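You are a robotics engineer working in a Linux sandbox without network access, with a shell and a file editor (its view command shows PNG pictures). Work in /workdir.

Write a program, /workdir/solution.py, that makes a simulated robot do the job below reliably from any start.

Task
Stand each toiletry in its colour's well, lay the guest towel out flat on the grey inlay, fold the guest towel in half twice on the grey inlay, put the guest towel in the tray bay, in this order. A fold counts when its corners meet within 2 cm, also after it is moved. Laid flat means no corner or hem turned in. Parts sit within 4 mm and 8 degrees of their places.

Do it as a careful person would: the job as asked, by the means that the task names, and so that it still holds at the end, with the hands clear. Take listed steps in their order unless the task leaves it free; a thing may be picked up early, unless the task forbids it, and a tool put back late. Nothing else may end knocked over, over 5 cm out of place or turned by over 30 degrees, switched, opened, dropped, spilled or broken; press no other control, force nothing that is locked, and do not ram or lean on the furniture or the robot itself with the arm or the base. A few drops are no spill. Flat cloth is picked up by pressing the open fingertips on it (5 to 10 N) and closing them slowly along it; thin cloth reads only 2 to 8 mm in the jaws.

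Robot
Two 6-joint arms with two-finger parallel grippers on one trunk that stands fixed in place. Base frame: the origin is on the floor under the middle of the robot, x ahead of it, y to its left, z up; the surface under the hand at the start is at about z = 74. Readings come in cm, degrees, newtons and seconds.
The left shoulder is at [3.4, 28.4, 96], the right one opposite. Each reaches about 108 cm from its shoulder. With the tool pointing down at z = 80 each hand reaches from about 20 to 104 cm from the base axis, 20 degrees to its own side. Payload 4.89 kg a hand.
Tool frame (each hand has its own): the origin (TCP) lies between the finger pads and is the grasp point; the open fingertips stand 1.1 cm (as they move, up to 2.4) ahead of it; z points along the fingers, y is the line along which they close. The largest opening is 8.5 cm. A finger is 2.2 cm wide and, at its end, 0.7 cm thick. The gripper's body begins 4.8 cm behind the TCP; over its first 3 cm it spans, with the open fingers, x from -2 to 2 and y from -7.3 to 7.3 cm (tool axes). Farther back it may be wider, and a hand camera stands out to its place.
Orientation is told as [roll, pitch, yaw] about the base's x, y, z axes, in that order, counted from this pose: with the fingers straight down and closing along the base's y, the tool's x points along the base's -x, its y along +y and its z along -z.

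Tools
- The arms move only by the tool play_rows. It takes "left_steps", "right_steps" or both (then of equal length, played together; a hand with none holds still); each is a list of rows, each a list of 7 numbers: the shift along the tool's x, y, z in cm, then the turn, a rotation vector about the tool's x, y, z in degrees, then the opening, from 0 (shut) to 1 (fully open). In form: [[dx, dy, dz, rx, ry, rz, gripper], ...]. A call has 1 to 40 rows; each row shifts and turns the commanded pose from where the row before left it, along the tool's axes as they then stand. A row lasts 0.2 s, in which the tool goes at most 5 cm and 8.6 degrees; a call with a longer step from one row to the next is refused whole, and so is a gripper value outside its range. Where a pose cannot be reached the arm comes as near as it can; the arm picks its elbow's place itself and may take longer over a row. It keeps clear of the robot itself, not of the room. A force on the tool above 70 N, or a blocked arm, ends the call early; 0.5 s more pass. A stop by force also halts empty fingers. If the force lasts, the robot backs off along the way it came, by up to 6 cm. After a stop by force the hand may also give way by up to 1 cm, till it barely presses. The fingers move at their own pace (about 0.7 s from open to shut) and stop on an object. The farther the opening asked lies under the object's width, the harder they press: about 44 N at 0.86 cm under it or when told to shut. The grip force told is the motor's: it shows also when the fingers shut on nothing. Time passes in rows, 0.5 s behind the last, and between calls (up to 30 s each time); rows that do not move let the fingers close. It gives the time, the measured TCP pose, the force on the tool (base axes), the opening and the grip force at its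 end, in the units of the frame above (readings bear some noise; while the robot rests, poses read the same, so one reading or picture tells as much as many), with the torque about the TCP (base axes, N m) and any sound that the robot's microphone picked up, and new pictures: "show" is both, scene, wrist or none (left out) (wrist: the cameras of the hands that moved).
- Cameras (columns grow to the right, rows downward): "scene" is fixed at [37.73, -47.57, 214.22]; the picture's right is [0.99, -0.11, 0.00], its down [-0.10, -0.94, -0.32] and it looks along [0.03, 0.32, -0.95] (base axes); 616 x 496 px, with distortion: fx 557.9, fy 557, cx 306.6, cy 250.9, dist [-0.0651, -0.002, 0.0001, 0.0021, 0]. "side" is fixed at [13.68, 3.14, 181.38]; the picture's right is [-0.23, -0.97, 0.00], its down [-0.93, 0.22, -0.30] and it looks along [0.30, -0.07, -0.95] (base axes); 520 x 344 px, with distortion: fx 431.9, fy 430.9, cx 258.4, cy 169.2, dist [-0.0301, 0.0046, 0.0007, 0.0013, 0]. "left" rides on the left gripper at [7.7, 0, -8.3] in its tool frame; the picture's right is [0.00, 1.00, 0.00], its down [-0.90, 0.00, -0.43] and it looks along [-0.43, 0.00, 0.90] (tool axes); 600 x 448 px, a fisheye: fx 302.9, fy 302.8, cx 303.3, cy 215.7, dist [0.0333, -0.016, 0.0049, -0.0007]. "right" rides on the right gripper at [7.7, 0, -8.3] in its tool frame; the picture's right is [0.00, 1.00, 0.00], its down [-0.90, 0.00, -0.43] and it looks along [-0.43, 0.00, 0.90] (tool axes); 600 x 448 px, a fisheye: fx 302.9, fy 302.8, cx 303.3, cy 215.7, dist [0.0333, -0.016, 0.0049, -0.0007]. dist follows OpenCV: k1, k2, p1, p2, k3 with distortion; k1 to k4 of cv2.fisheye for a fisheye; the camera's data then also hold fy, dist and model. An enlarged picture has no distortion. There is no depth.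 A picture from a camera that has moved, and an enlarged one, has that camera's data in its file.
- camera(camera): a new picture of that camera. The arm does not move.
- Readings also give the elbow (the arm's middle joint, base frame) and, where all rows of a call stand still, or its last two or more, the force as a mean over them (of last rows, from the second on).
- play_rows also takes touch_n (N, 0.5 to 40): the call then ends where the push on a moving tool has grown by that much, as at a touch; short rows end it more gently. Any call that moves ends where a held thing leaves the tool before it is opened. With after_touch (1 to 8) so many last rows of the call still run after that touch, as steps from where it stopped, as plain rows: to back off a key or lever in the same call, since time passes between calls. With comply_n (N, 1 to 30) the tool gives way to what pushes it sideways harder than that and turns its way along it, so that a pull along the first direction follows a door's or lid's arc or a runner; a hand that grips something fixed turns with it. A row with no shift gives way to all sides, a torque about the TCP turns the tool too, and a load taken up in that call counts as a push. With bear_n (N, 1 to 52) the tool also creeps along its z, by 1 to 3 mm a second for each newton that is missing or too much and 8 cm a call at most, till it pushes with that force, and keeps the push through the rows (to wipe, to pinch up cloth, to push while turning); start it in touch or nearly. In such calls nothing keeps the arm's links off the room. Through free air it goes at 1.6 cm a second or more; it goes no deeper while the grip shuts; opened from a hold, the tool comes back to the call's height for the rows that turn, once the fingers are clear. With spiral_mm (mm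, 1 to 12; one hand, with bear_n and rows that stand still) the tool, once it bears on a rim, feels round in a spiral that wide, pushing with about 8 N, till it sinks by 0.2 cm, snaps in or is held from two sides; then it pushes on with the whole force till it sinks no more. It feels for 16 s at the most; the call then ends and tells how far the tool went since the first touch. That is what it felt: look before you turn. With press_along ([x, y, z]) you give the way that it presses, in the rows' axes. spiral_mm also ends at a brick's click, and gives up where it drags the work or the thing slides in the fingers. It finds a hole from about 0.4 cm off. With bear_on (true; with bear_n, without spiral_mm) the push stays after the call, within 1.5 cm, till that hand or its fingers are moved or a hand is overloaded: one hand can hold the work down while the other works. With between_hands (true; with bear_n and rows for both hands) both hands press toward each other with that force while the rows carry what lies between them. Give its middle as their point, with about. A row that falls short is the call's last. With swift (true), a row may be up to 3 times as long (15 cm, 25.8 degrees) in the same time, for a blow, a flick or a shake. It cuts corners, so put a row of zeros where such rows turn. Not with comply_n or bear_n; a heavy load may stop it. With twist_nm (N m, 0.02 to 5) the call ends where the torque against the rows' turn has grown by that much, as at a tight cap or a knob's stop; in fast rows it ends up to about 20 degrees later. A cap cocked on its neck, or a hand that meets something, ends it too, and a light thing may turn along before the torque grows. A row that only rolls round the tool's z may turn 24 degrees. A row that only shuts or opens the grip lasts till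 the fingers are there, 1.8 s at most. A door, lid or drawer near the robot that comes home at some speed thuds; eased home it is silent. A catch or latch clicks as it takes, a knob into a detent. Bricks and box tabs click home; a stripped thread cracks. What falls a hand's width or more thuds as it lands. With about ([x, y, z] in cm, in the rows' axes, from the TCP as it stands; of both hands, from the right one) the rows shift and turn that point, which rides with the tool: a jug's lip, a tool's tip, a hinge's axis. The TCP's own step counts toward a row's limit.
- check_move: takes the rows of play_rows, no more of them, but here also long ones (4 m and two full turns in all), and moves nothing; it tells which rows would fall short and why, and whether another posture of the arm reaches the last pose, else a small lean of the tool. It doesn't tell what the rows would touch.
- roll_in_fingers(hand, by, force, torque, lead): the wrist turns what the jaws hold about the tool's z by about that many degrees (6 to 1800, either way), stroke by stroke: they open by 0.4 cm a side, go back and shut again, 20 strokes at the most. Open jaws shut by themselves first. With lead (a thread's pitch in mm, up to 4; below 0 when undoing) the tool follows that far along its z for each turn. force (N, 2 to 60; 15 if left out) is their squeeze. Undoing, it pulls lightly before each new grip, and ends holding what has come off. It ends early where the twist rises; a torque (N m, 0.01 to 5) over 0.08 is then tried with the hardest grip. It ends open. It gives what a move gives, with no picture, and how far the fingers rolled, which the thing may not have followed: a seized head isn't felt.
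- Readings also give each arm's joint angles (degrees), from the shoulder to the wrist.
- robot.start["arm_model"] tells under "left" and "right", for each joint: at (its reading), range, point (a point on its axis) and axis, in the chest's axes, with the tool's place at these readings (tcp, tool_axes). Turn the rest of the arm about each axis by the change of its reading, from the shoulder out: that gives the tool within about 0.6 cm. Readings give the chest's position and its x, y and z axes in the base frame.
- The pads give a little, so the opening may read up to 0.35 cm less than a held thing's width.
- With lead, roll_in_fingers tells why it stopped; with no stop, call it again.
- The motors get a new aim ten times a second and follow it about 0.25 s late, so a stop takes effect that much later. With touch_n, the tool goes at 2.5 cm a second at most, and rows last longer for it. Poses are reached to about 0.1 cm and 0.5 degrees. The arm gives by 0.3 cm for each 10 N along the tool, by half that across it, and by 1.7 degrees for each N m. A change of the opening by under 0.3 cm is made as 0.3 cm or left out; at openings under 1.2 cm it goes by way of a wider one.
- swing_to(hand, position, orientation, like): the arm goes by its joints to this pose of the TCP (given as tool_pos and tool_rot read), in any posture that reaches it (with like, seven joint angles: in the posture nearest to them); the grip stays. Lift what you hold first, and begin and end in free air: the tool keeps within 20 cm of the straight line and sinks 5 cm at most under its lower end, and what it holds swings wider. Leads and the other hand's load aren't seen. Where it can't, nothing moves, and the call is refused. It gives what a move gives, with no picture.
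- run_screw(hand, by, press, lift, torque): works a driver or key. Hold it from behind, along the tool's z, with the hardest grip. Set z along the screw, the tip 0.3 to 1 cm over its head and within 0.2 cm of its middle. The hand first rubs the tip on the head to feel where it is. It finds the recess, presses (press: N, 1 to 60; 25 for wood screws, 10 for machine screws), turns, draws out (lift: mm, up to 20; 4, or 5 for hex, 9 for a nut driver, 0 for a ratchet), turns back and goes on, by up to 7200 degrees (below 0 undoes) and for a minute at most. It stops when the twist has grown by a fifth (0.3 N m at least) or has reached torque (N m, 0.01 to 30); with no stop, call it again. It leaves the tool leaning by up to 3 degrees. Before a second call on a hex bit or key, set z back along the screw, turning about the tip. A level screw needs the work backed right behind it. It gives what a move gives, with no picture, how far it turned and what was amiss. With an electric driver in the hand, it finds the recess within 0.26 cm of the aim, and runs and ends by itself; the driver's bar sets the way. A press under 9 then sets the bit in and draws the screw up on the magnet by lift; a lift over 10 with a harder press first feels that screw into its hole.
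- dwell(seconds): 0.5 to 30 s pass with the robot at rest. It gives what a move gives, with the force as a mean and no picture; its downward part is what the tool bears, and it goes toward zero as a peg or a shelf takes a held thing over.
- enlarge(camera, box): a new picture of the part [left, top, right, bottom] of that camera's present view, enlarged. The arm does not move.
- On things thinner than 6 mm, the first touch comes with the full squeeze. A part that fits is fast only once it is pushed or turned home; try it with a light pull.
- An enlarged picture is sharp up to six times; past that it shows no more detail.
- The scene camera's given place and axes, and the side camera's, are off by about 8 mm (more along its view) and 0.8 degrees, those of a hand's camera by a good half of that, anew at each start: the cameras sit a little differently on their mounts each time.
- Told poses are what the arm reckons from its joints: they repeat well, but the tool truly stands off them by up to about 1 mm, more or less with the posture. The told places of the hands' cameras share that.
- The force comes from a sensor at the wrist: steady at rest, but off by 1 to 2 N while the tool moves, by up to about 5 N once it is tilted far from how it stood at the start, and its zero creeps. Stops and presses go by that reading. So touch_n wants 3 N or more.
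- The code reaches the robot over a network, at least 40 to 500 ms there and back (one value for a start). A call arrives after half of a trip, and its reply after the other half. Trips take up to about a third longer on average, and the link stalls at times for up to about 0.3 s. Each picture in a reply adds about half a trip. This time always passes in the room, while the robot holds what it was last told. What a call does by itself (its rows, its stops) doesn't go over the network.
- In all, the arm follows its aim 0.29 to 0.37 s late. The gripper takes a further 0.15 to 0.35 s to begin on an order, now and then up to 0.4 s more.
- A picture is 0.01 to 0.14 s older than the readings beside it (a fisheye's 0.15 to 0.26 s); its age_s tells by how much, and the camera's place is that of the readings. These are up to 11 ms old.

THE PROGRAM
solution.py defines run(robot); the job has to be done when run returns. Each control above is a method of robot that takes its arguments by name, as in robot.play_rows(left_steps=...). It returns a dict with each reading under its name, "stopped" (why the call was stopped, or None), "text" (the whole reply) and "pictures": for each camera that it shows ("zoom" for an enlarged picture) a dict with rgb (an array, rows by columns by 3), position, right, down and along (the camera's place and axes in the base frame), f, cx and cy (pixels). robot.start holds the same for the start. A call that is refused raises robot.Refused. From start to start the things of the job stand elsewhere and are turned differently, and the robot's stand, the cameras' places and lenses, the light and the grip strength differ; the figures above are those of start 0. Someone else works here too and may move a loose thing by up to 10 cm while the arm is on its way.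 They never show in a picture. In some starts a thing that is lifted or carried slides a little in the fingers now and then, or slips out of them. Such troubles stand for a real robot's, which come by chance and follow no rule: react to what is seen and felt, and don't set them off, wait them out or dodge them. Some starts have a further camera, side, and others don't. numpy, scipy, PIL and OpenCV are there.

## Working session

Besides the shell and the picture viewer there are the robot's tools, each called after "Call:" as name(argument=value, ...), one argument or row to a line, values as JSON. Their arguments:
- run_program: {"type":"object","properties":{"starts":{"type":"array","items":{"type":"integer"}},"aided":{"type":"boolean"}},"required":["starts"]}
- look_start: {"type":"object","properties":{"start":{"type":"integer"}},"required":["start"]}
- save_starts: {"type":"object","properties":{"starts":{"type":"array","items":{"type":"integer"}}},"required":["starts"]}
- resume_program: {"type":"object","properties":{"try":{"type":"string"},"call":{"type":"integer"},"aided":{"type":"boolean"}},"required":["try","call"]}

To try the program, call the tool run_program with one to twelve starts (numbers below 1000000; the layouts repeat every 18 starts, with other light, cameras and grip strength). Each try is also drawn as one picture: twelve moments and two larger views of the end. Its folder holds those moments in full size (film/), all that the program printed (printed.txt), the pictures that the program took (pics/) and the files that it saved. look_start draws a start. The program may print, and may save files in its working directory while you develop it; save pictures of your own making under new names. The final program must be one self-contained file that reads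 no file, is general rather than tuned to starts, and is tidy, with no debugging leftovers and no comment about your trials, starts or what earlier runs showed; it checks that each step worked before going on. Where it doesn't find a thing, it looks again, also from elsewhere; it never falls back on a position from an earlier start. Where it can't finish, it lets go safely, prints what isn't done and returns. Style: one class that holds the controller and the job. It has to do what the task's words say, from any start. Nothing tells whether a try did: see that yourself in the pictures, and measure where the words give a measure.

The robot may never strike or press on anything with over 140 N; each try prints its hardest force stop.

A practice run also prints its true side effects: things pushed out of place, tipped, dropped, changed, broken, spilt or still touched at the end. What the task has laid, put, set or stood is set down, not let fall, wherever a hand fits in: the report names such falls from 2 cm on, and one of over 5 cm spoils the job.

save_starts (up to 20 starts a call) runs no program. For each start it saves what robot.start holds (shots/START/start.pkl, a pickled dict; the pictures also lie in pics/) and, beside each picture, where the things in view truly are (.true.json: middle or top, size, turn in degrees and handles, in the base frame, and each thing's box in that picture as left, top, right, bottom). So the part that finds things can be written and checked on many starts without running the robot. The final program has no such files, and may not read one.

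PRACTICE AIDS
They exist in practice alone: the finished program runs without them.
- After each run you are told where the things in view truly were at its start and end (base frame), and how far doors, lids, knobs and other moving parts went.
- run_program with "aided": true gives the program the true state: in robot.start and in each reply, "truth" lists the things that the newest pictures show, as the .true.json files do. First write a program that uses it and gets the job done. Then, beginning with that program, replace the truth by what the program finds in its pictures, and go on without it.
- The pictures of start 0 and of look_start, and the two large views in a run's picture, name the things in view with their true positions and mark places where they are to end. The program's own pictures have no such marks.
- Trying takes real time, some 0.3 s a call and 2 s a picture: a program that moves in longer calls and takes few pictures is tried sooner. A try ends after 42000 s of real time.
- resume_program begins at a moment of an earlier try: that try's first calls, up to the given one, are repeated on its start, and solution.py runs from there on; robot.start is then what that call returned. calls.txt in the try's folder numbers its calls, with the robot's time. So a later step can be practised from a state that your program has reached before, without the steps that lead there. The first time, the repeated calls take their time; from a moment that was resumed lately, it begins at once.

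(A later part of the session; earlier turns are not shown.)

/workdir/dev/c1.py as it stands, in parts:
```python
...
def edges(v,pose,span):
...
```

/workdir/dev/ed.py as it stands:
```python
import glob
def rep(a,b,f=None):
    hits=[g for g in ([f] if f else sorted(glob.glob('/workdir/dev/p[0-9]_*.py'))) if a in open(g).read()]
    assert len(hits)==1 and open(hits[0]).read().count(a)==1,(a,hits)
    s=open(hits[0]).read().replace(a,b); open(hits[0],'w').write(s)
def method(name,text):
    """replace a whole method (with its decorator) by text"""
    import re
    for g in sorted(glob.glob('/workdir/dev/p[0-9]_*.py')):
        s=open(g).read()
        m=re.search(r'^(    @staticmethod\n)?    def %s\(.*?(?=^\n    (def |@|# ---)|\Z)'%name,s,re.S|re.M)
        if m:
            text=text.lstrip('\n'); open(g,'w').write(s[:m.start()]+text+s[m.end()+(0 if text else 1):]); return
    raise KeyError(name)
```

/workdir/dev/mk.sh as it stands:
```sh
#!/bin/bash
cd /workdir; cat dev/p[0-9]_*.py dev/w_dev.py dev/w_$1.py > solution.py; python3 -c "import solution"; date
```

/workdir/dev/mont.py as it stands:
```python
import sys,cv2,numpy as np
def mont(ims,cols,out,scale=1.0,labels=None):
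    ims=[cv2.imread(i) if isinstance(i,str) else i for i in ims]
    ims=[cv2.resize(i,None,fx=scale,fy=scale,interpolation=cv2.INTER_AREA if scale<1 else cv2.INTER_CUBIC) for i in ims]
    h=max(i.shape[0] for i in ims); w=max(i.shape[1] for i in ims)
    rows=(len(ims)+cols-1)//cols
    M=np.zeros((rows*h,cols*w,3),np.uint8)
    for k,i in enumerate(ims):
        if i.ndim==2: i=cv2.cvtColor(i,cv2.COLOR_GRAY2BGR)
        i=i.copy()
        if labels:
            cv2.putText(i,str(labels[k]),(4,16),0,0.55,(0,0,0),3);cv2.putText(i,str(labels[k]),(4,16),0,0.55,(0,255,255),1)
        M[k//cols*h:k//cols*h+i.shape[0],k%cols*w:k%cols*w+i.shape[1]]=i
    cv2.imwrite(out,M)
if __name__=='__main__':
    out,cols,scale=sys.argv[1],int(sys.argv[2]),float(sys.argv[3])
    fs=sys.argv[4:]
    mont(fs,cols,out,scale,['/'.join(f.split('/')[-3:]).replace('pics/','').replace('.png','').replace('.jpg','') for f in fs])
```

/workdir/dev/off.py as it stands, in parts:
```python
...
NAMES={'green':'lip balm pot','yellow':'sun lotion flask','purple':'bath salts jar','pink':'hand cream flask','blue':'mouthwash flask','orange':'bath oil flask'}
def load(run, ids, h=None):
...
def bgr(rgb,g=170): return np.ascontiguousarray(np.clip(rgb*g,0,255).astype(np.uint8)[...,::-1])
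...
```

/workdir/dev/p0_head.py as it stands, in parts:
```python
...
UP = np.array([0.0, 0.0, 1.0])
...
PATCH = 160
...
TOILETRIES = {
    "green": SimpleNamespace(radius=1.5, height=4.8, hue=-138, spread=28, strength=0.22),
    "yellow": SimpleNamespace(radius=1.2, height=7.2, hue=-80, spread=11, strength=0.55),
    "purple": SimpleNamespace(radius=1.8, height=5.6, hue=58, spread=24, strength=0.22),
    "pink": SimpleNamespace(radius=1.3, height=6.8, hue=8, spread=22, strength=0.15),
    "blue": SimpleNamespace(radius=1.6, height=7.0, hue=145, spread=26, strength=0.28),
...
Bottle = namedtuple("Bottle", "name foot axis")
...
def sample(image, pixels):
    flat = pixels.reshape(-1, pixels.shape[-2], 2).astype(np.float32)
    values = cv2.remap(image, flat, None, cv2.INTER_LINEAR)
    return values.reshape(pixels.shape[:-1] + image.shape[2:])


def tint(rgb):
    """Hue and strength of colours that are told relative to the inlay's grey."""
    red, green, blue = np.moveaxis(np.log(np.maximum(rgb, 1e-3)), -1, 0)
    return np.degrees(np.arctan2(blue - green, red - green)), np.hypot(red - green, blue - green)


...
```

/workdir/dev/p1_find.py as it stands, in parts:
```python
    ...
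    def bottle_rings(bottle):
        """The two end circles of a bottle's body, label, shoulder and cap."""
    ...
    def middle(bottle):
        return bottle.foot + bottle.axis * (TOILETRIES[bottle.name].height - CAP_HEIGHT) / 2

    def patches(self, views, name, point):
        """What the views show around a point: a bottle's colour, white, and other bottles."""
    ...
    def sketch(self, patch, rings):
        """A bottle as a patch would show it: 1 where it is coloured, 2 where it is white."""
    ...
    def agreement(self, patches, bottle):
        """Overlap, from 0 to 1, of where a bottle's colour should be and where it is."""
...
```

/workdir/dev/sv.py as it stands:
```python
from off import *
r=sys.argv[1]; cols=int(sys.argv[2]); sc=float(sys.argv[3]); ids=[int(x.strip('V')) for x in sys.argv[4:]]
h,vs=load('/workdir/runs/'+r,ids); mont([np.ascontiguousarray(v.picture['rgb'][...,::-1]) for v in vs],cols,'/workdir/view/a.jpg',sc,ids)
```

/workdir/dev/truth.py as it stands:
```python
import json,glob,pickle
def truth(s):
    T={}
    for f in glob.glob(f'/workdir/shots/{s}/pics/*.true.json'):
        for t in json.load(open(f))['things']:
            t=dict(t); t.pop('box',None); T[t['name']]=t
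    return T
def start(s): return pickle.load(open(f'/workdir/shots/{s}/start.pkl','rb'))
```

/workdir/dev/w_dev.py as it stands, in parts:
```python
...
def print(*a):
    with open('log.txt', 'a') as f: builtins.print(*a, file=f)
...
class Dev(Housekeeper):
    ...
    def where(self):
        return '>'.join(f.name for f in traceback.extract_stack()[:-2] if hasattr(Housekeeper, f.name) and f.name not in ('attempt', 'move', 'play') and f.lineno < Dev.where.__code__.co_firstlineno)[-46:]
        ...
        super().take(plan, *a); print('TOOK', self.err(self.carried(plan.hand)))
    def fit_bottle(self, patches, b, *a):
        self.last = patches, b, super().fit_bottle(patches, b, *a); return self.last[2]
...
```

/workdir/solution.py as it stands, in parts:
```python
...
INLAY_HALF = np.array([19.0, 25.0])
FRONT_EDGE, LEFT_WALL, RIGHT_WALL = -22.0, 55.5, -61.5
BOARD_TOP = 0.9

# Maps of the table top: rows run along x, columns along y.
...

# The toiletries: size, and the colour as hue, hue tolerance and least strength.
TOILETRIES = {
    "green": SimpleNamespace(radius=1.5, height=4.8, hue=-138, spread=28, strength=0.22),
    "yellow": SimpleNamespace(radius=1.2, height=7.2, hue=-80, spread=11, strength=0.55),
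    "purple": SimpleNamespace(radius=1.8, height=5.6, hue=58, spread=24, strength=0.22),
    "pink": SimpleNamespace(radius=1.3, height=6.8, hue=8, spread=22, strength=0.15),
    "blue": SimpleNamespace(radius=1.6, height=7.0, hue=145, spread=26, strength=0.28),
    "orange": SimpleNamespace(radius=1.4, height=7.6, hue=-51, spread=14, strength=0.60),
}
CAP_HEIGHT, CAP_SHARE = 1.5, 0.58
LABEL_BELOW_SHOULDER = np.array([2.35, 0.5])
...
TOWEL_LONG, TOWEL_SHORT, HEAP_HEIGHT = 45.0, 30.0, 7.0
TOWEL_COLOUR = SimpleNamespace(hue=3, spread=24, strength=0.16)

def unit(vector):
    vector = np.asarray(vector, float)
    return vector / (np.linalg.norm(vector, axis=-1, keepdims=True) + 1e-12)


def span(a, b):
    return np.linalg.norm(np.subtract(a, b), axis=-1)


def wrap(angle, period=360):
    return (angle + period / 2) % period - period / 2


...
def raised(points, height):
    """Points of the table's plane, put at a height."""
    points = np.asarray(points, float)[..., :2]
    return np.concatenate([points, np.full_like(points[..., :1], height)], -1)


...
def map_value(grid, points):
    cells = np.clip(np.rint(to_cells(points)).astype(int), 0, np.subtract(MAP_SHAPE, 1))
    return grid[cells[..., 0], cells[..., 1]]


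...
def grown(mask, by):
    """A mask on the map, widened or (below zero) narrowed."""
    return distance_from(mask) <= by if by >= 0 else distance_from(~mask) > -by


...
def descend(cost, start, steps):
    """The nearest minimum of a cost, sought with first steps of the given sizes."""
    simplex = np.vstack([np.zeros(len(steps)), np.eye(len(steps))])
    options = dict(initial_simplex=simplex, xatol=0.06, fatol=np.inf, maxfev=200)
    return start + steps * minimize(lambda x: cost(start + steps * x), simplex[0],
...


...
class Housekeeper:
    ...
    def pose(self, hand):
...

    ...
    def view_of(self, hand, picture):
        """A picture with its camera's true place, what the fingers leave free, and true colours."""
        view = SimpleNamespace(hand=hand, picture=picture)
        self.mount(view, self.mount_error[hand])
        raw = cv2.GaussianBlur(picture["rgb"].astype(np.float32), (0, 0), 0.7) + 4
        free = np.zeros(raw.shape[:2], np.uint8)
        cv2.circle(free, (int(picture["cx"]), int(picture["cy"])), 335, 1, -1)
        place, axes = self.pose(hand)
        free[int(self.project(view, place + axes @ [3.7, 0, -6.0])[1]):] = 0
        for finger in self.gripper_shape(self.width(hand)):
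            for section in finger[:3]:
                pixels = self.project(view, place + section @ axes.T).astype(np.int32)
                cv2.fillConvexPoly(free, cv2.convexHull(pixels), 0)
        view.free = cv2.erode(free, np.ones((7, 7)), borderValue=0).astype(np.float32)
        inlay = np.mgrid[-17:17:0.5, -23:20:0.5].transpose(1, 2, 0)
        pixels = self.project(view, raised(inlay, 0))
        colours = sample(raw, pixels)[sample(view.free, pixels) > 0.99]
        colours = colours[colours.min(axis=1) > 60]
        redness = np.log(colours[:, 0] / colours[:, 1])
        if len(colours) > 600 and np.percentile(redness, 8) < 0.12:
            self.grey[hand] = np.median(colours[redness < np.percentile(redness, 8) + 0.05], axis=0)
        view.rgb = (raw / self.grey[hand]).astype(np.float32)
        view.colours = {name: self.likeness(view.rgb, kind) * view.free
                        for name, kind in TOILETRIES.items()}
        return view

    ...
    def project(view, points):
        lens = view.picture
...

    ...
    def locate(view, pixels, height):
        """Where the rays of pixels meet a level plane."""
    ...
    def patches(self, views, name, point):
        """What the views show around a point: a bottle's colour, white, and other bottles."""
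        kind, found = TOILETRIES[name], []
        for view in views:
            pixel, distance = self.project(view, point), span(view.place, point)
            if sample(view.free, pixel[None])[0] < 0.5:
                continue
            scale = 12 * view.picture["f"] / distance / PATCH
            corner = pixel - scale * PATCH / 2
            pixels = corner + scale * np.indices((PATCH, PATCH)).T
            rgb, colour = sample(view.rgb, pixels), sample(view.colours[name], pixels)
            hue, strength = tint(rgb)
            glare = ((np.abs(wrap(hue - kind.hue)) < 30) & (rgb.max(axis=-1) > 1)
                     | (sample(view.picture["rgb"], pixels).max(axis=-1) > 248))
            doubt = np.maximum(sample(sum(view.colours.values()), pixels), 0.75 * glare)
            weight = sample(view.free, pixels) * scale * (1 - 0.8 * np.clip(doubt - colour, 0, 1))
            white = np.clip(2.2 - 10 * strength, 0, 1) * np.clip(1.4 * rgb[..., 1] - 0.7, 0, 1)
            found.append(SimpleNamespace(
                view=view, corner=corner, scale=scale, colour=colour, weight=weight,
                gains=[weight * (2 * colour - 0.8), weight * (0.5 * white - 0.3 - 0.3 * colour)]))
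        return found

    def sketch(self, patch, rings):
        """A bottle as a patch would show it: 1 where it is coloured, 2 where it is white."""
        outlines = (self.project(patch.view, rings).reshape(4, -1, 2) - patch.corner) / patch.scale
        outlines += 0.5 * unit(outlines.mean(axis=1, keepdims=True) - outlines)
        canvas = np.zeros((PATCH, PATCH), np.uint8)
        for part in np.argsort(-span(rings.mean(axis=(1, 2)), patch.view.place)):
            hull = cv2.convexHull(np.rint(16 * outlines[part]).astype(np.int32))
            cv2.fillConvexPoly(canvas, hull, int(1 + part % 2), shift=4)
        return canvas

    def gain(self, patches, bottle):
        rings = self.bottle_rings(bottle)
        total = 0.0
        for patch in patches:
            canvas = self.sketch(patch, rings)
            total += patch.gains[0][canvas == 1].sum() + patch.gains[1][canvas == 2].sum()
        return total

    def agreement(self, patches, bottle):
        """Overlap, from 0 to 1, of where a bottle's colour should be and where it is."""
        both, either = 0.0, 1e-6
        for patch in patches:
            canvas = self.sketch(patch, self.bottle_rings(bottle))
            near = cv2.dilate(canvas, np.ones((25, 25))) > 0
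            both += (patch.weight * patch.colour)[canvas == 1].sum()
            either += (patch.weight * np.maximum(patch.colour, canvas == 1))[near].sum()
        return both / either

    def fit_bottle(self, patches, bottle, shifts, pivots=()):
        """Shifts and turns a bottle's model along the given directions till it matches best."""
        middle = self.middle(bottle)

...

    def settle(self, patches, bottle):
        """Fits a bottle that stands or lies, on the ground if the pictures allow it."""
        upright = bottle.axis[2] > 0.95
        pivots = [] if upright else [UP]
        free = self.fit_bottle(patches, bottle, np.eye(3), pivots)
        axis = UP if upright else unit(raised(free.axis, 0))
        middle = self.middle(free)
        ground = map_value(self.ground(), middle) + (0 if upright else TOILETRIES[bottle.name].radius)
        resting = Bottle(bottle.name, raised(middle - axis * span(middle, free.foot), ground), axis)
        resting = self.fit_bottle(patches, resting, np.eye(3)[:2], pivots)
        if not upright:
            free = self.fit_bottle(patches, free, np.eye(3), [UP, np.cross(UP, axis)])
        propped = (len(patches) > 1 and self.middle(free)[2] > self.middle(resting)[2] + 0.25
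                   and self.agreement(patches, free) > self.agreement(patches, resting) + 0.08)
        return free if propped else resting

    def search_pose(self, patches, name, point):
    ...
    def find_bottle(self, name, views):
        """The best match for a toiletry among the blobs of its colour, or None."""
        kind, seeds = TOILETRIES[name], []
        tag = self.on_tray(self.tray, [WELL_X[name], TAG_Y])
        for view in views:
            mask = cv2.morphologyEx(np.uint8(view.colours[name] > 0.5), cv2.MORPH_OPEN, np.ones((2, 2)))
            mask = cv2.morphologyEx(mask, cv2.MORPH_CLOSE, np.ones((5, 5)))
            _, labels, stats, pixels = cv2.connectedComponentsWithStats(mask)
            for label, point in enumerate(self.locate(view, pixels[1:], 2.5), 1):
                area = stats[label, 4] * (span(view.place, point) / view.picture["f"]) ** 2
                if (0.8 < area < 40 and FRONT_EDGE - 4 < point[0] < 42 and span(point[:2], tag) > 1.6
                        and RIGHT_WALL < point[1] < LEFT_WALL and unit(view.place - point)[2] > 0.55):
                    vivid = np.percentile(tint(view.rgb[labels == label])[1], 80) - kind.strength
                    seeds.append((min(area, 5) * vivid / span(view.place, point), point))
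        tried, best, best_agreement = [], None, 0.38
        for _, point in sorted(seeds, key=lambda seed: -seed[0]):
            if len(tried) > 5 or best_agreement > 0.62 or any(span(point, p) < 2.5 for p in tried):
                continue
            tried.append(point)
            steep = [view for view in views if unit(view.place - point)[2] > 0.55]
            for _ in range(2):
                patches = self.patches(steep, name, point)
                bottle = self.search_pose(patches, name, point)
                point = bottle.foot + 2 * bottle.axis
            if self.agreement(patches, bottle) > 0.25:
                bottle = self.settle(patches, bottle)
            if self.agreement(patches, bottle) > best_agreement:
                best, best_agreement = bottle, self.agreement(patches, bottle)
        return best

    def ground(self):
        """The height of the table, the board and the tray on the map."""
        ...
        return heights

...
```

View /workdir/view/a.jpg

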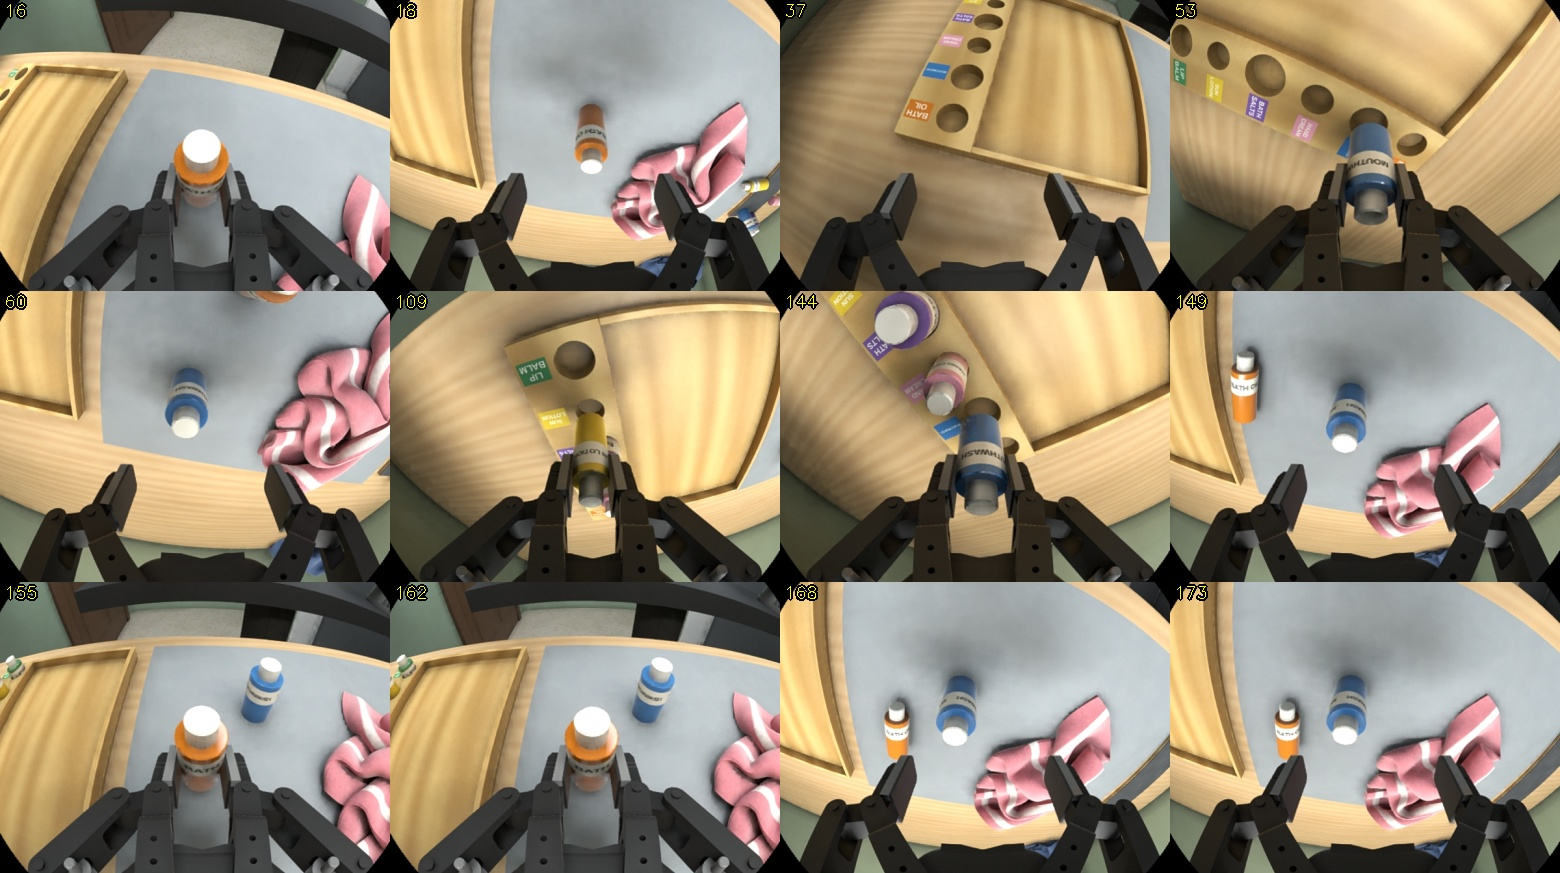

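```bash
cd /workdir; cat > dev/t5.py <<'EOF'
from off import *
r='/workdir/runs/012_start5'; ims=[]
for i,n in ((18,'orange'),(20,'orange'),(24,'orange'),(53,'blue'),(60,'blue'),(149,'blue'),(168,'blue'),(109,'yellow')):
    h,(v,)=load(r,[i]); t=h.T[NAMES[n]]; b=Bottle(n,t['centre']-h.origin-UP*TOILETRIES[n].height/2,UP)
    P=h.patches([v],n,h.middle(b))
    if not P: continue
    p=P[0]; rgb=sample(v.rgb,p.corner+p.scale*np.indices((PATCH,PATCH)).T); c=h.sketch(p,h.bottle_rings(b)); hue,st=tint(rgb[c==1])
    print(i,n,h.grey[v.hand],np.percentile(hue%360,[10,50,90]),np.percentile(st,[10,50,90]),np.percentile(rgb[c==1].max(-1),[10,50,90]),'%.2f'%h.agreement(P,b))
    ims+=[bgr(rgb),np.uint8(p.colour*255)]
mont(ims,8,'/workdir/view/b.jpg',1)
EOF
python3 dev/t5.py; python3 dev/mont.py view/c.jpg 4 .52 shots/{1,2,4,7,9,12,20,23}/pics/000_scene.png; python3 -c "
import cv2,numpy as np
a,b=cv2.imread('view/b.jpg'),cv2.imread('view/c.jpg'); w=max(a.shape[1],b.shape[1]); cv2.imwrite('view/a.jpg',np.vstack([np.pad(x,((0,0),(0,w-x.shape[1]),(0,0))) for x in (a,b)]))"; cd dev; python3 -c "
from truth import *
import numpy as np
S={}
for s in range(38):
    T=truth(s); I=np.array(T['grey inlay']['top'])
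    for n,t in T.items():
        if n not in S and 'letter' not in n: S[n]=(np.round(np.array(t.get('centre',t.get('top')))-I,1).tolist(),t.get('size'))
for n in list(S)[:40]: print(n,*S[n],end='; ')"
```

```text
18 orange [193.54 200.91 202.23] [303.14 318.92 331.06] [0.21 0.53 0.96] [0.58 0.69 1.05] 0.37
20 orange [192.77 200.11 201.61] [307.5  318.1  333.03] [0.14 0.33 0.77] [0.69 0.97 1.17] 0.30
24 orange [196.56 204.09 206.06] [306.98 319.64 332.91] [0.15 0.36 0.74] [0.66 0.92 1.27] 0.21
53 blue [182.   188.13 189.59] [118.46 136.19 301.6 ] [0.07 0.24 0.38] [0.24 0.56 0.72] 0.27
60 blue [175.36 181.64 182.93] [127.79 135.62 141.91] [0.13 0.38 0.54] [0.56 0.68 0.85] 0.71
149 blue [188.15 195.1  196.16] [127.72 135.86 141.71] [0.12 0.4  0.55] [0.49 0.66 0.93] 0.70
168 blue [200.96 208.43 209.95] [127.9  135.96 141.8 ] [0.11 0.4  0.55] [0.5  0.66 0.9 ] 0.69
109 yellow [198.14 206.21 208.07] [281.98 284.19 290.95] [0.49 1.04 1.25] [0.26 0.64 0.93] 0.75
bath oil flask [-3.5, 33.1, 4.7] [2.8, 2.8, 7.6]; mouthwash flask [-15.7, 26.9, 4.4] [3.2, 3.2, 7.0]; hand cream flask [1.9, 38.6, 1.3] [2.6, 2.6, 6.8]; bath salts jar [4.8, 26.8, 3.7] [3.6, 3.6, 5.6]; sun lotion flask [15.9, 34.4, 1.2] [2.4, 2.4, 7.2]; lip balm pot [-8.1, 26.9, 3.3] [3.0, 3.0, 4.8]; guest towel [9.1, -2.7, 2.3] None; grey inlay [0.0, 0.0, 0.0] [50.0, 38.0]; tray bay [-1.0, -37.1, 0.6] [18.8, 28.6]; work board [-2.3, 28.9, 0.4] [11.0, 30.0, 0.9]; bath tray [-1.0, -40.5, 1.1] [27.0, 30.0, 2.2]; blue shorts [48.7, 34.4, 4.1] None; 
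```

View /workdir/view/a.jpg

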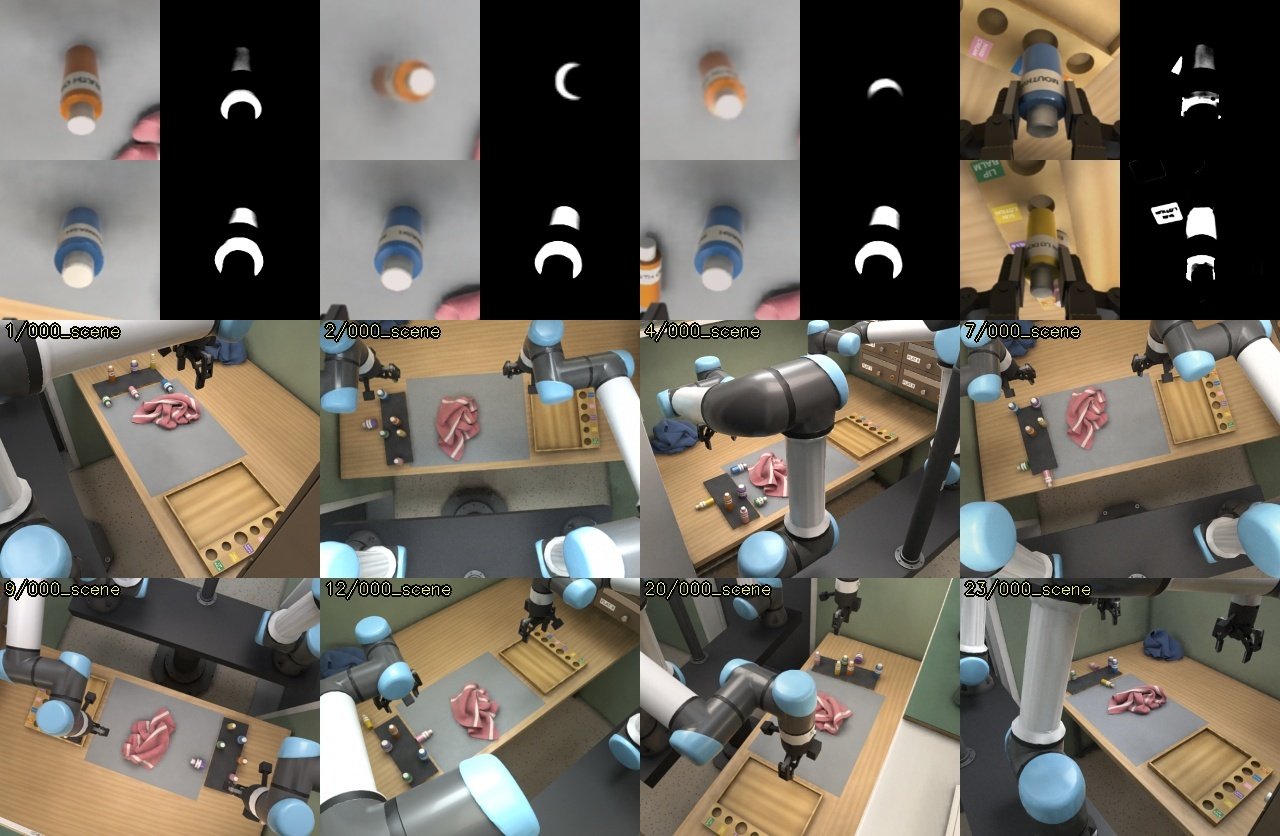

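```bash
cd /workdir/dev; python3 -c "
from truth import *
import numpy as np, cv2
L=[]
for s,px in ((0,[(497,0),(616,440)]),(20,[((932-640)/.52,0),((867-640)/.52,495),((902-640)/.52,(716-578)/.52)])):
    p=start(s)['pictures']['scene']; I=np.array(truth(s)['grey inlay']['top'])
    u=cv2.undistortPoints(np.float32(px)[:,None],np.array([[p['f'],0,p['cx']],[0,p.get('fy',p['f']),p['cy']],[0,0,1]]),np.array(p.get('dist',[0]*5)))[:,0]
    d=u[:,:1]*p['right']+u[:,1:]*p['down']+p['along']; o=p['position']-I; print(s,o.round(1),[(z,(o+d*((z-o[2])/d[:,2:]))[:,0].round(1)) for z in (45,50,55,60,70)])
"; cd ..; grep -B4 "blue toiletry is not where" runs/012_start5/log.txt | grep -E "TAKE" | cut -c1-150;  grep -E "SURVEY" runs/012_start5/log.txt | grep -oE "blue err [^t]*tilt [0-9/]+" | uniq | tr '\n' ';'
```

```text
0 [-18.3 -46.6 140.2] [(45, array([32.6, 32.5])), (50, array([30. , 29.8])), (55, array([27.3, 27.1])), (60, array([24.6, 24.5])), (70, array([19.3, 19.2]))]
20 [ 21.  -54.9  86.4] [(45, array([18.1, 26.3, 24.6])), (50, array([18.4, 25.6, 24.1])), (55, array([18.8, 25. , 23.7])), (60, array([19.1, 24.4, 23.3])), (70, array([19.8, 23.1, 22.4]))]
TAKE right Bottle(name='blue', foot=array([  9.27, -14.59,   0.  ]), axis=array([0., 0., 1.])) -> [  6.35 -48.95   0.6 ] [0. 0. 1.] cost 2.6 1.8
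TAKE right Bottle(name='blue', foot=array([ -6.56, -10.01,   0.  ]), axis=array([0., 0., 1.])) -> [  6.34 -48.95   0.6 ] [0. 0. 1.] cost 2.8 1.8
TAKE right Bottle(name='blue', foot=array([-6.53, -9.92,  0.  ]), axis=array([0., 0., 1.])) -> [  6.32 -48.97   0.6 ] [0. 0. 1.] cost 2.8 1.8
TAKE right Bottle(name='blue', foot=array([ -6.54, -10.02,   0.  ]), axis=array([0., 0., 1.])) -> [  6.31 -48.93   0.6 ] [0. 0. 1.] cost 2.8 1.8
TAKE right Bottle(name='blue', foot=array([-6.49, -9.94,  0.  ]), axis=array([0., 0., 1.])) -> [  6.33 -48.97   0.6 ] [0. 0. 1.] cost 2.8 1.8
TAKE right Bottle(name='blue', foot=array([-6.54, -9.96,  0.  ]), axis=array([0., 0., 1.])) -> [  6.32 -48.97   0.6 ] [0. 0. 1.] cost 2.8 1.8
blue err [ 0.18 -0.18 -0.  ] tilt 0/0;blue err [ 0.15 -0.16 -0.  ] tilt 0/0;blue err [ 0.16 -0.14 -0.  ] tilt 0/0;blue err [1.27 1.28 0.  ] tilt 0/0;blue err [ 0.09 -0.01  0.  ] tilt 0/0;blue err [0.07 0.01 0.  ] tilt 0/0;blue err [3.68 0.27 0.  ] tilt 0/0;blue err [1.25 1.3  0.  ] tilt 0/0;blue err [3.73 0.33 0.  ] tilt 0/0;blue err [3.72 0.34 0.  ] tilt 0/0;blue err [0.03 0.02 0.  ] tilt 0/0;blue err [0.05 0.03 0.  ] tilt 0/0;blue err [-0.56  1.86  0.  ] tilt 0/0;blue err [-0.5   1.92  0.  ] tilt 0/0;blue err [-0.53  1.89  0.  ] tilt 0/0;blue err [-0.53  1.95  0.  ] tilt 0/0;blue err [-0.54  1.86  0.  ] tilt 0/0;blue err [-0.55  1.92  0.  ] tilt 0/0;blue err [-0.49  1.81  0.  ] tilt 0/0;blue err [-0.49  1.94  0.  ] tilt 0/0;blue err [-0.54  1.92  0.  ] tilt 0/0;
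```

```bash
cd /workdir/dev && python3 - <<'EOF'
from ed import *
rep("""# The toiletries: size, and the colour as hue, hue tolerance and least strength.
TOILETRIES = {
    "green": SimpleNamespace(radius=1.5, height=4.8, hue=-138, spread=28, strength=0.22),
    "yellow": SimpleNamespace(radius=1.2, height=7.2, hue=-80, spread=11, strength=0.55),
    "purple": SimpleNamespace(radius=1.8, height=5.6, hue=58, spread=24, strength=0.22),
    "pink": SimpleNamespace(radius=1.3, height=6.8, hue=8, spread=22, strength=0.15),
    "blue": SimpleNamespace(radius=1.6, height=7.0, hue=145, spread=26, strength=0.28),
    "orange": SimpleNamespace(radius=1.4, height=7.6, hue=-51, spread=14, strength=0.60),
}""","""# The toiletries. A colour is a hue, its spread, and its least strength before grey and before wood.
Colour = namedtuple("Colour", "hue spread on_grey on_wood")
Kind = namedtuple("Kind", "radius height colour")
TOILETRIES = {
    "green": Kind(1.5, 4.8, Colour(-136, 30, 0.17, 0.17)),
    "yellow": Kind(1.2, 7.2, Colour(-80, 12, 0.30, 0.55)),
    "purple": Kind(1.8, 5.6, Colour(58, 24, 0.17, 0.17)),
    "pink": Kind(1.3, 6.8, Colour(8, 22, 0.13, 0.15)),
    "blue": Kind(1.6, 7.0, Colour(143, 28, 0.22, 0.18)),
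    "orange": Kind(1.4, 7.6, Colour(-47, 18, 0.30, 0.60)),
}""")
rep("TOWEL_COLOUR = SimpleNamespace(hue=3, spread=24, strength=0.16)","TOWEL_COLOUR = Colour(3, 24, 0.16, 0.16)")
rep("BOARD_TOP = 0.9\n","SHELF_FRONT, SHELF_HEIGHT = 24.0, 55.0\nBOARD_TOP = 0.9\n")
method("likeness",'''
    @staticmethod
    def likeness(rgb, colour, on_grey=True):
        """From 0 to 1, how well pixels agree with a colour."""
        hue, strength = tint(rgb)
        least = np.where(on_grey, colour.on_grey, colour.on_wood).astype(np.float32)
        return (np.clip((colour.spread - np.abs(wrap(hue - colour.hue))) / 6 + 0.5, 0, 1)
                * np.clip(2.5 * strength / least - 2, 0, 1) * (rgb.max(axis=-1) > 0.16))
''')
rep("""        view.colours = {name: self.likeness(view.rgb, kind) * view.free
""","""        behind = self.locate(view, np.indices(free.shape[::-1]).T, 0)
        on_grey = (np.abs(behind[..., :2]) < INLAY_HALF - 0.4).all(axis=-1)
        on_grey |= map_value(grown(self.board, -1), behind)
        view.colours = {name: self.likeness(view.rgb, kind.colour, on_grey) * view.free
""")
rep("hue - kind.hue)) < 30)","hue - kind.colour.hue)) < 30)")
rep("80) - kind.strength","80) - 0.8 * kind.colour.on_wood")
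rep('"""A bottle as a patch would show it: 1 where it is coloured, 2 where it is white."""','"""A bottle as a patch would show it: body, label, shoulder and cap as 1 to 4."""')
rep("int(1 + part % 2)","int(1 + part)")
rep("""            total += patch.gains[0][canvas == 1].sum() + patch.gains[1][canvas == 2].sum()
""","""            total += np.where(canvas & 1, *patch.gains)[canvas > 0].sum()
""")
rep("colour=colour, weight=weight,","colour=colour, white=white, weight=weight,")
method("agreement",'''
    def agreement(self, patches, bottle):
        """From 0 to 1, how far a bottle's colour and its white cap are just where they should be."""
        both, either, white, cap = 0.0, 1e-6, 1e-6, 1e-6
        for patch in patches:
            canvas = self.sketch(patch, self.bottle_rings(bottle))
            near = cv2.dilate(canvas, np.ones((25, 25))) > 0
            both += (patch.weight * patch.colour * (canvas & 1)).sum()
            either += (patch.weight * np.maximum(patch.colour, canvas & 1))[near].sum()
            white += (patch.weight * patch.white)[canvas == 4].sum()
            cap += patch.weight[canvas == 4].sum()
        return both / either * min(0.5 + 2 * white / cap, 1)
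''')
method("fit_bottle",'''
    def nudged(self, bottle, shifts, pivots, amounts):
        """A bottle shifted along some directions and turned about others, by 0.3 rad for 1."""
        middle = self.middle(bottle)
        turning = 0.3 * np.dot(amounts[len(shifts):], np.reshape(pivots, (-1, 3)))
        foot, axis = Rotation.from_rotvec(turning).apply([bottle.foot - middle, bottle.axis])
        return Bottle(bottle.name, middle + np.dot(amounts[:len(shifts)], shifts) + foot, axis)

    def fit_bottle(self, patches, bottle, shifts, pivots=()):
        """Shifts and turns a bottle's model till its colours match best."""
        amounts = np.zeros(len(shifts) + len(pivots))
        for size in (0.6, -0.2):
            amounts = descend(lambda x: -self.gain(patches, self.nudged(bottle, shifts, pivots, x)),
                              amounts, [size] * len(amounts))
        return self.nudged(bottle, shifts, pivots, amounts)

    @staticmethod
    def bottle_contours(bottle, eye):
        """The lines that a bottle shows to an eye, each as a row of points."""
        kind, ramp = TOILETRIES[bottle.name], np.linspace(-1, 1, 12)
        shoulder, cap = kind.height - CAP_HEIGHT, CAP_SHARE * kind.radius
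        sideways = np.cross(bottle.axis, eye - bottle.foot)
        limb = np.arccos(kind.radius / max(span(sideways, 0), 1.2 * kind.radius))
        far_end = shoulder if (eye - bottle.foot) @ bottle.axis > 0 else 0
        lines = [(level, kind.radius, limb * ramp)
                 for level in (0, *(shoulder - LABEL_BELOW_SHOULDER))]
        lines.append((far_end, kind.radius, np.pi + (np.pi - limb) * ramp))
        for side in (1, -1):
            lines += [(shoulder * (part + 0.23 * ramp), kind.radius, side * limb)
                      for part in (0.25, 0.75)]
            lines.append((kind.height, cap, side * np.pi / 2 * (1 + ramp)))
        level, radius, angle = np.array([np.broadcast_arrays(*line) for line in lines]).swapaxes(0, 1)
        frame = [np.cross(unit(sideways), bottle.axis), unit(sideways), bottle.axis]
        return bottle.foot + np.stack([radius * np.cos(angle), radius * np.sin(angle), level], -1) @ frame

    def sharpness(self, view, bottle, reach=1.5):
        """From 0 to 1, how clearly a view shows edges along a bottle's contours."""
        pixels = self.project(view, self.bottle_contours(bottle, view.place))
        normals = unit(np.gradient(pixels, axis=1))[..., ::-1] * [1, -1]
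        inner, outer = np.log(0.05 + sample(view.rgb, pixels + np.multiply.outer([-reach, reach], normals)))
        free = sample(view.free, pixels)
        return (np.tanh(3 * span(inner, outer)) * free + 0.45 * (1 - free)).mean()

    def trace_bottle(self, view, bottle, shifts, pivots=()):
        """Shifts and turns a bottle's model till its contours lie on a close view's edges."""
        def dullness(amounts, reach=1.5):
            return -self.sharpness(view, self.nudged(bottle, shifts, pivots, amounts), reach)

        count = len(shifts) + len(pivots)
        guesses = sorted(product((-0.5, -0.25, 0, 0.25, 0.5), repeat=count), key=lambda x: dullness(x, 3))
        fits = [descend(dullness, np.array(guess), [0.15] * count) for guess in [[0] * count] + guesses[:3]]
        return self.nudged(bottle, shifts, pivots, min(fits, key=dullness))
''')
method("settle",'''
    def settle(self, patches, bottle):
        """Refits a bottle on the ground where it is, or above that if several views show it so."""
        upright = bottle.axis[2] > 0.95
        level = map_value(self.ground(), self.middle(bottle))
        level += 0 if upright else TOILETRIES[bottle.name].radius
        resting = self.fit_bottle(patches, bottle._replace(foot=raised(bottle.foot, level)),
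                                  np.eye(3)[:2], [] if upright else [UP])
        if len(patches) < 2:
            return resting
        free = self.fit_bottle(patches, resting, np.eye(3),
                               [] if upright else [UP, np.cross(UP, bottle.axis)])
        propped = (self.middle(free)[2] > self.middle(resting)[2] + 0.25
                   and self.agreement(patches, free) > self.agreement(patches, resting) + 0.08)
        return free if propped else resting
''')
EOF
cat > t6.py <<'EOF'
from off import *
import re
r=sys.argv[1]; ims=[]; name=None; rng=np.random.default_rng(0); out=[]
for l in open(r+'/log.txt'):
    m=re.match(r"TAKE \w+ Bottle\(name='(\w+)'.*?axis=array\((.*?)\).*\] \[(.*?)\] cost",l)
    if m: name=m[1]; a0=unit(eval(m[2])); a1=unit(np.array(m[3].split(),float))
    m=re.match(r'  #\d+ V(\d+) (\w+) .*>(take|has_slid)',l)
    if not m: continue
    h,(v,)=load(r,[int(m[1])]); t=h.T.get(NAMES[name])
    if not t or 3<t['tilt']<87: continue
    a=a0 if m[3]=='take' else a1
    b=Bottle(name,t['centre']-h.origin-a*TOILETRIES[name].height/2,a); R=h.pose(m[2])[1]
    dof=(np.eye(3)[:2],[] if a[2]>.9 else [UP]) if m[3]=='take' else (R.T[::2],[R[:,1]])
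    b0=h.nudged(b,*dof,rng.choice([-.35,.35],len(dof[0])+len(dof[1])))
    f=h.trace_bottle(v,b0,*dof); P=h.patches([v],name,h.middle(b))
    out.append('%s %s %s %.2f>%.2f a%.2f %s %.0f;'%(m[1],m[3][0],name[:2],h.sharpness(v,b0),h.sharpness(v,f),h.agreement(P,f),np.rint((f.foot-b.foot)*10).astype(int),np.degrees(np.arccos(min(f.axis@a,1)))))
    c=h.project(v,h.middle(b))-80; im=bgr(sample(v.rgb,c+np.indices((160,160)).T))
    cv2.polylines(im,np.int32((h.project(v,h.bottle_contours(f,v.place))-c)*16),False,(0,0,255),1,cv2.LINE_AA,4); ims.append(im)
print(*out); mont(ims,12,'/workdir/view/a.jpg',1)
EOF
python3 t6.py /workdir/runs/012_start5
```

```text
13 t or 0.44>0.82 a0.79 [1 1 0] 0; 14 h or 0.39>0.66 a0.83 [ 1 -1 -2] 0; 15 t or 0.41>0.79 a0.88 [0 0 0] 0; 16 h or 0.45>0.76 a0.61 [-17  -5   3] 17; 18 t or 0.37>0.80 a0.79 [0 1 0] 0; 37 t or 0.45>0.45 a0.00 [4 0 0] 6; 50 t bl 0.53>0.85 a0.88 [1 1 0] 0; 51 h bl 0.36>0.56 a0.81 [ 3 -3 -4] 0; 52 t bl 0.26>0.71 a0.81 [0 1 0] 0; 53 h bl 0.52>0.67 a0.35 [ 1 -1 -1] 0; 60 t bl 0.32>0.64 a0.78 [0 0 0] 0; 81 t pi 0.29>0.76 a0.85 [ 1 -2  0] 0; 88 t pi 0.41>0.77 a0.90 [1 0 0] 1; 89 h pi 0.30>0.55 a0.50 [-6 -2 -2] 6; 90 t pi 0.27>0.57 a0.81 [0 0 0] 0; 91 h pi 0.38>0.63 a0.32 [ 1 -2  0] 1; 98 t pu 0.37>0.92 a0.82 [ 2 -1  0] 0; 99 h pu 0.33>0.57 a0.77 [ 2 -2 -1] 2; 100 t pu 0.34>0.68 a0.76 [0 1 0] 0; 101 h pu 0.47>0.58 a0.25 [ 1 -1  0] 2; 106 t ye 0.31>0.84 a0.91 [ 1 -2  0] 0; 107 h ye 0.61>0.70 a0.64 [ 4 -4  1] 4; 108 t ye 0.37>0.73 a0.78 [0 1 0] 0; 109 h ye 0.49>0.66 a0.13 [ 17  -4 -21] 13; 110 h ye 0.43>0.61 a0.40 [ 1  0 -2] 3; 117 t gr 0.44>0.85 a0.76 [2 0 0] 0; 118 h gr 0.36>0.82 a0.59 [ 9 -9 -4] 17; 119 t gr 0.39>0.66 a0.67 [0 2 0] 0; 120 h gr 0.47>0.62 a0.21 [ 1  0 -2] 2; 127 t or 0.45>0.75 a0.80 [0 0 0] 0; 134 t or 0.46>0.75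 a0.91 [1 1 0] 1; 135 h or 0.56>0.62 a0.51 [ 1 -1  0] 4; 136 t or 0.30>0.78 a0.77 [1 0 0] 0; 143 t bl 0.26>0.66 a0.81 [0 0 0] 0; 144 h bl 0.52>0.67 a0.33 [ 2 -1  0] 1; 149 t bl 0.37>0.74 a0.81 [0 1 0] 0; 154 t or 0.42>0.85 a0.91 [2 0 0] 0; 155 h or 0.36>0.50 a0.57 [-5  0 -3] 4; 161 t or 0.34>0.82 a0.92 [1 1 0] 1; 162 h or 0.35>0.50 a0.52 [-7  0 -5] 4; 168 t bl 0.37>0.72 a0.80 [0 1 0] 0; 173 t bl 0.37>0.73 a0.80 [0 1 0] 0; 178 t or 0.42>0.82 a0.86 [0 2 0] 1; 181 t or 0.31>0.77 a0.77 [0 1 0] 0; 188 t or 0.45>0.45 a0.00 [ 0 -4  0] 6; 195 t bl 0.37>0.74 a0.80 [0 1 0] 0; 200 t bl 0.36>0.71 a0.81 [0 1 0] 0;
```

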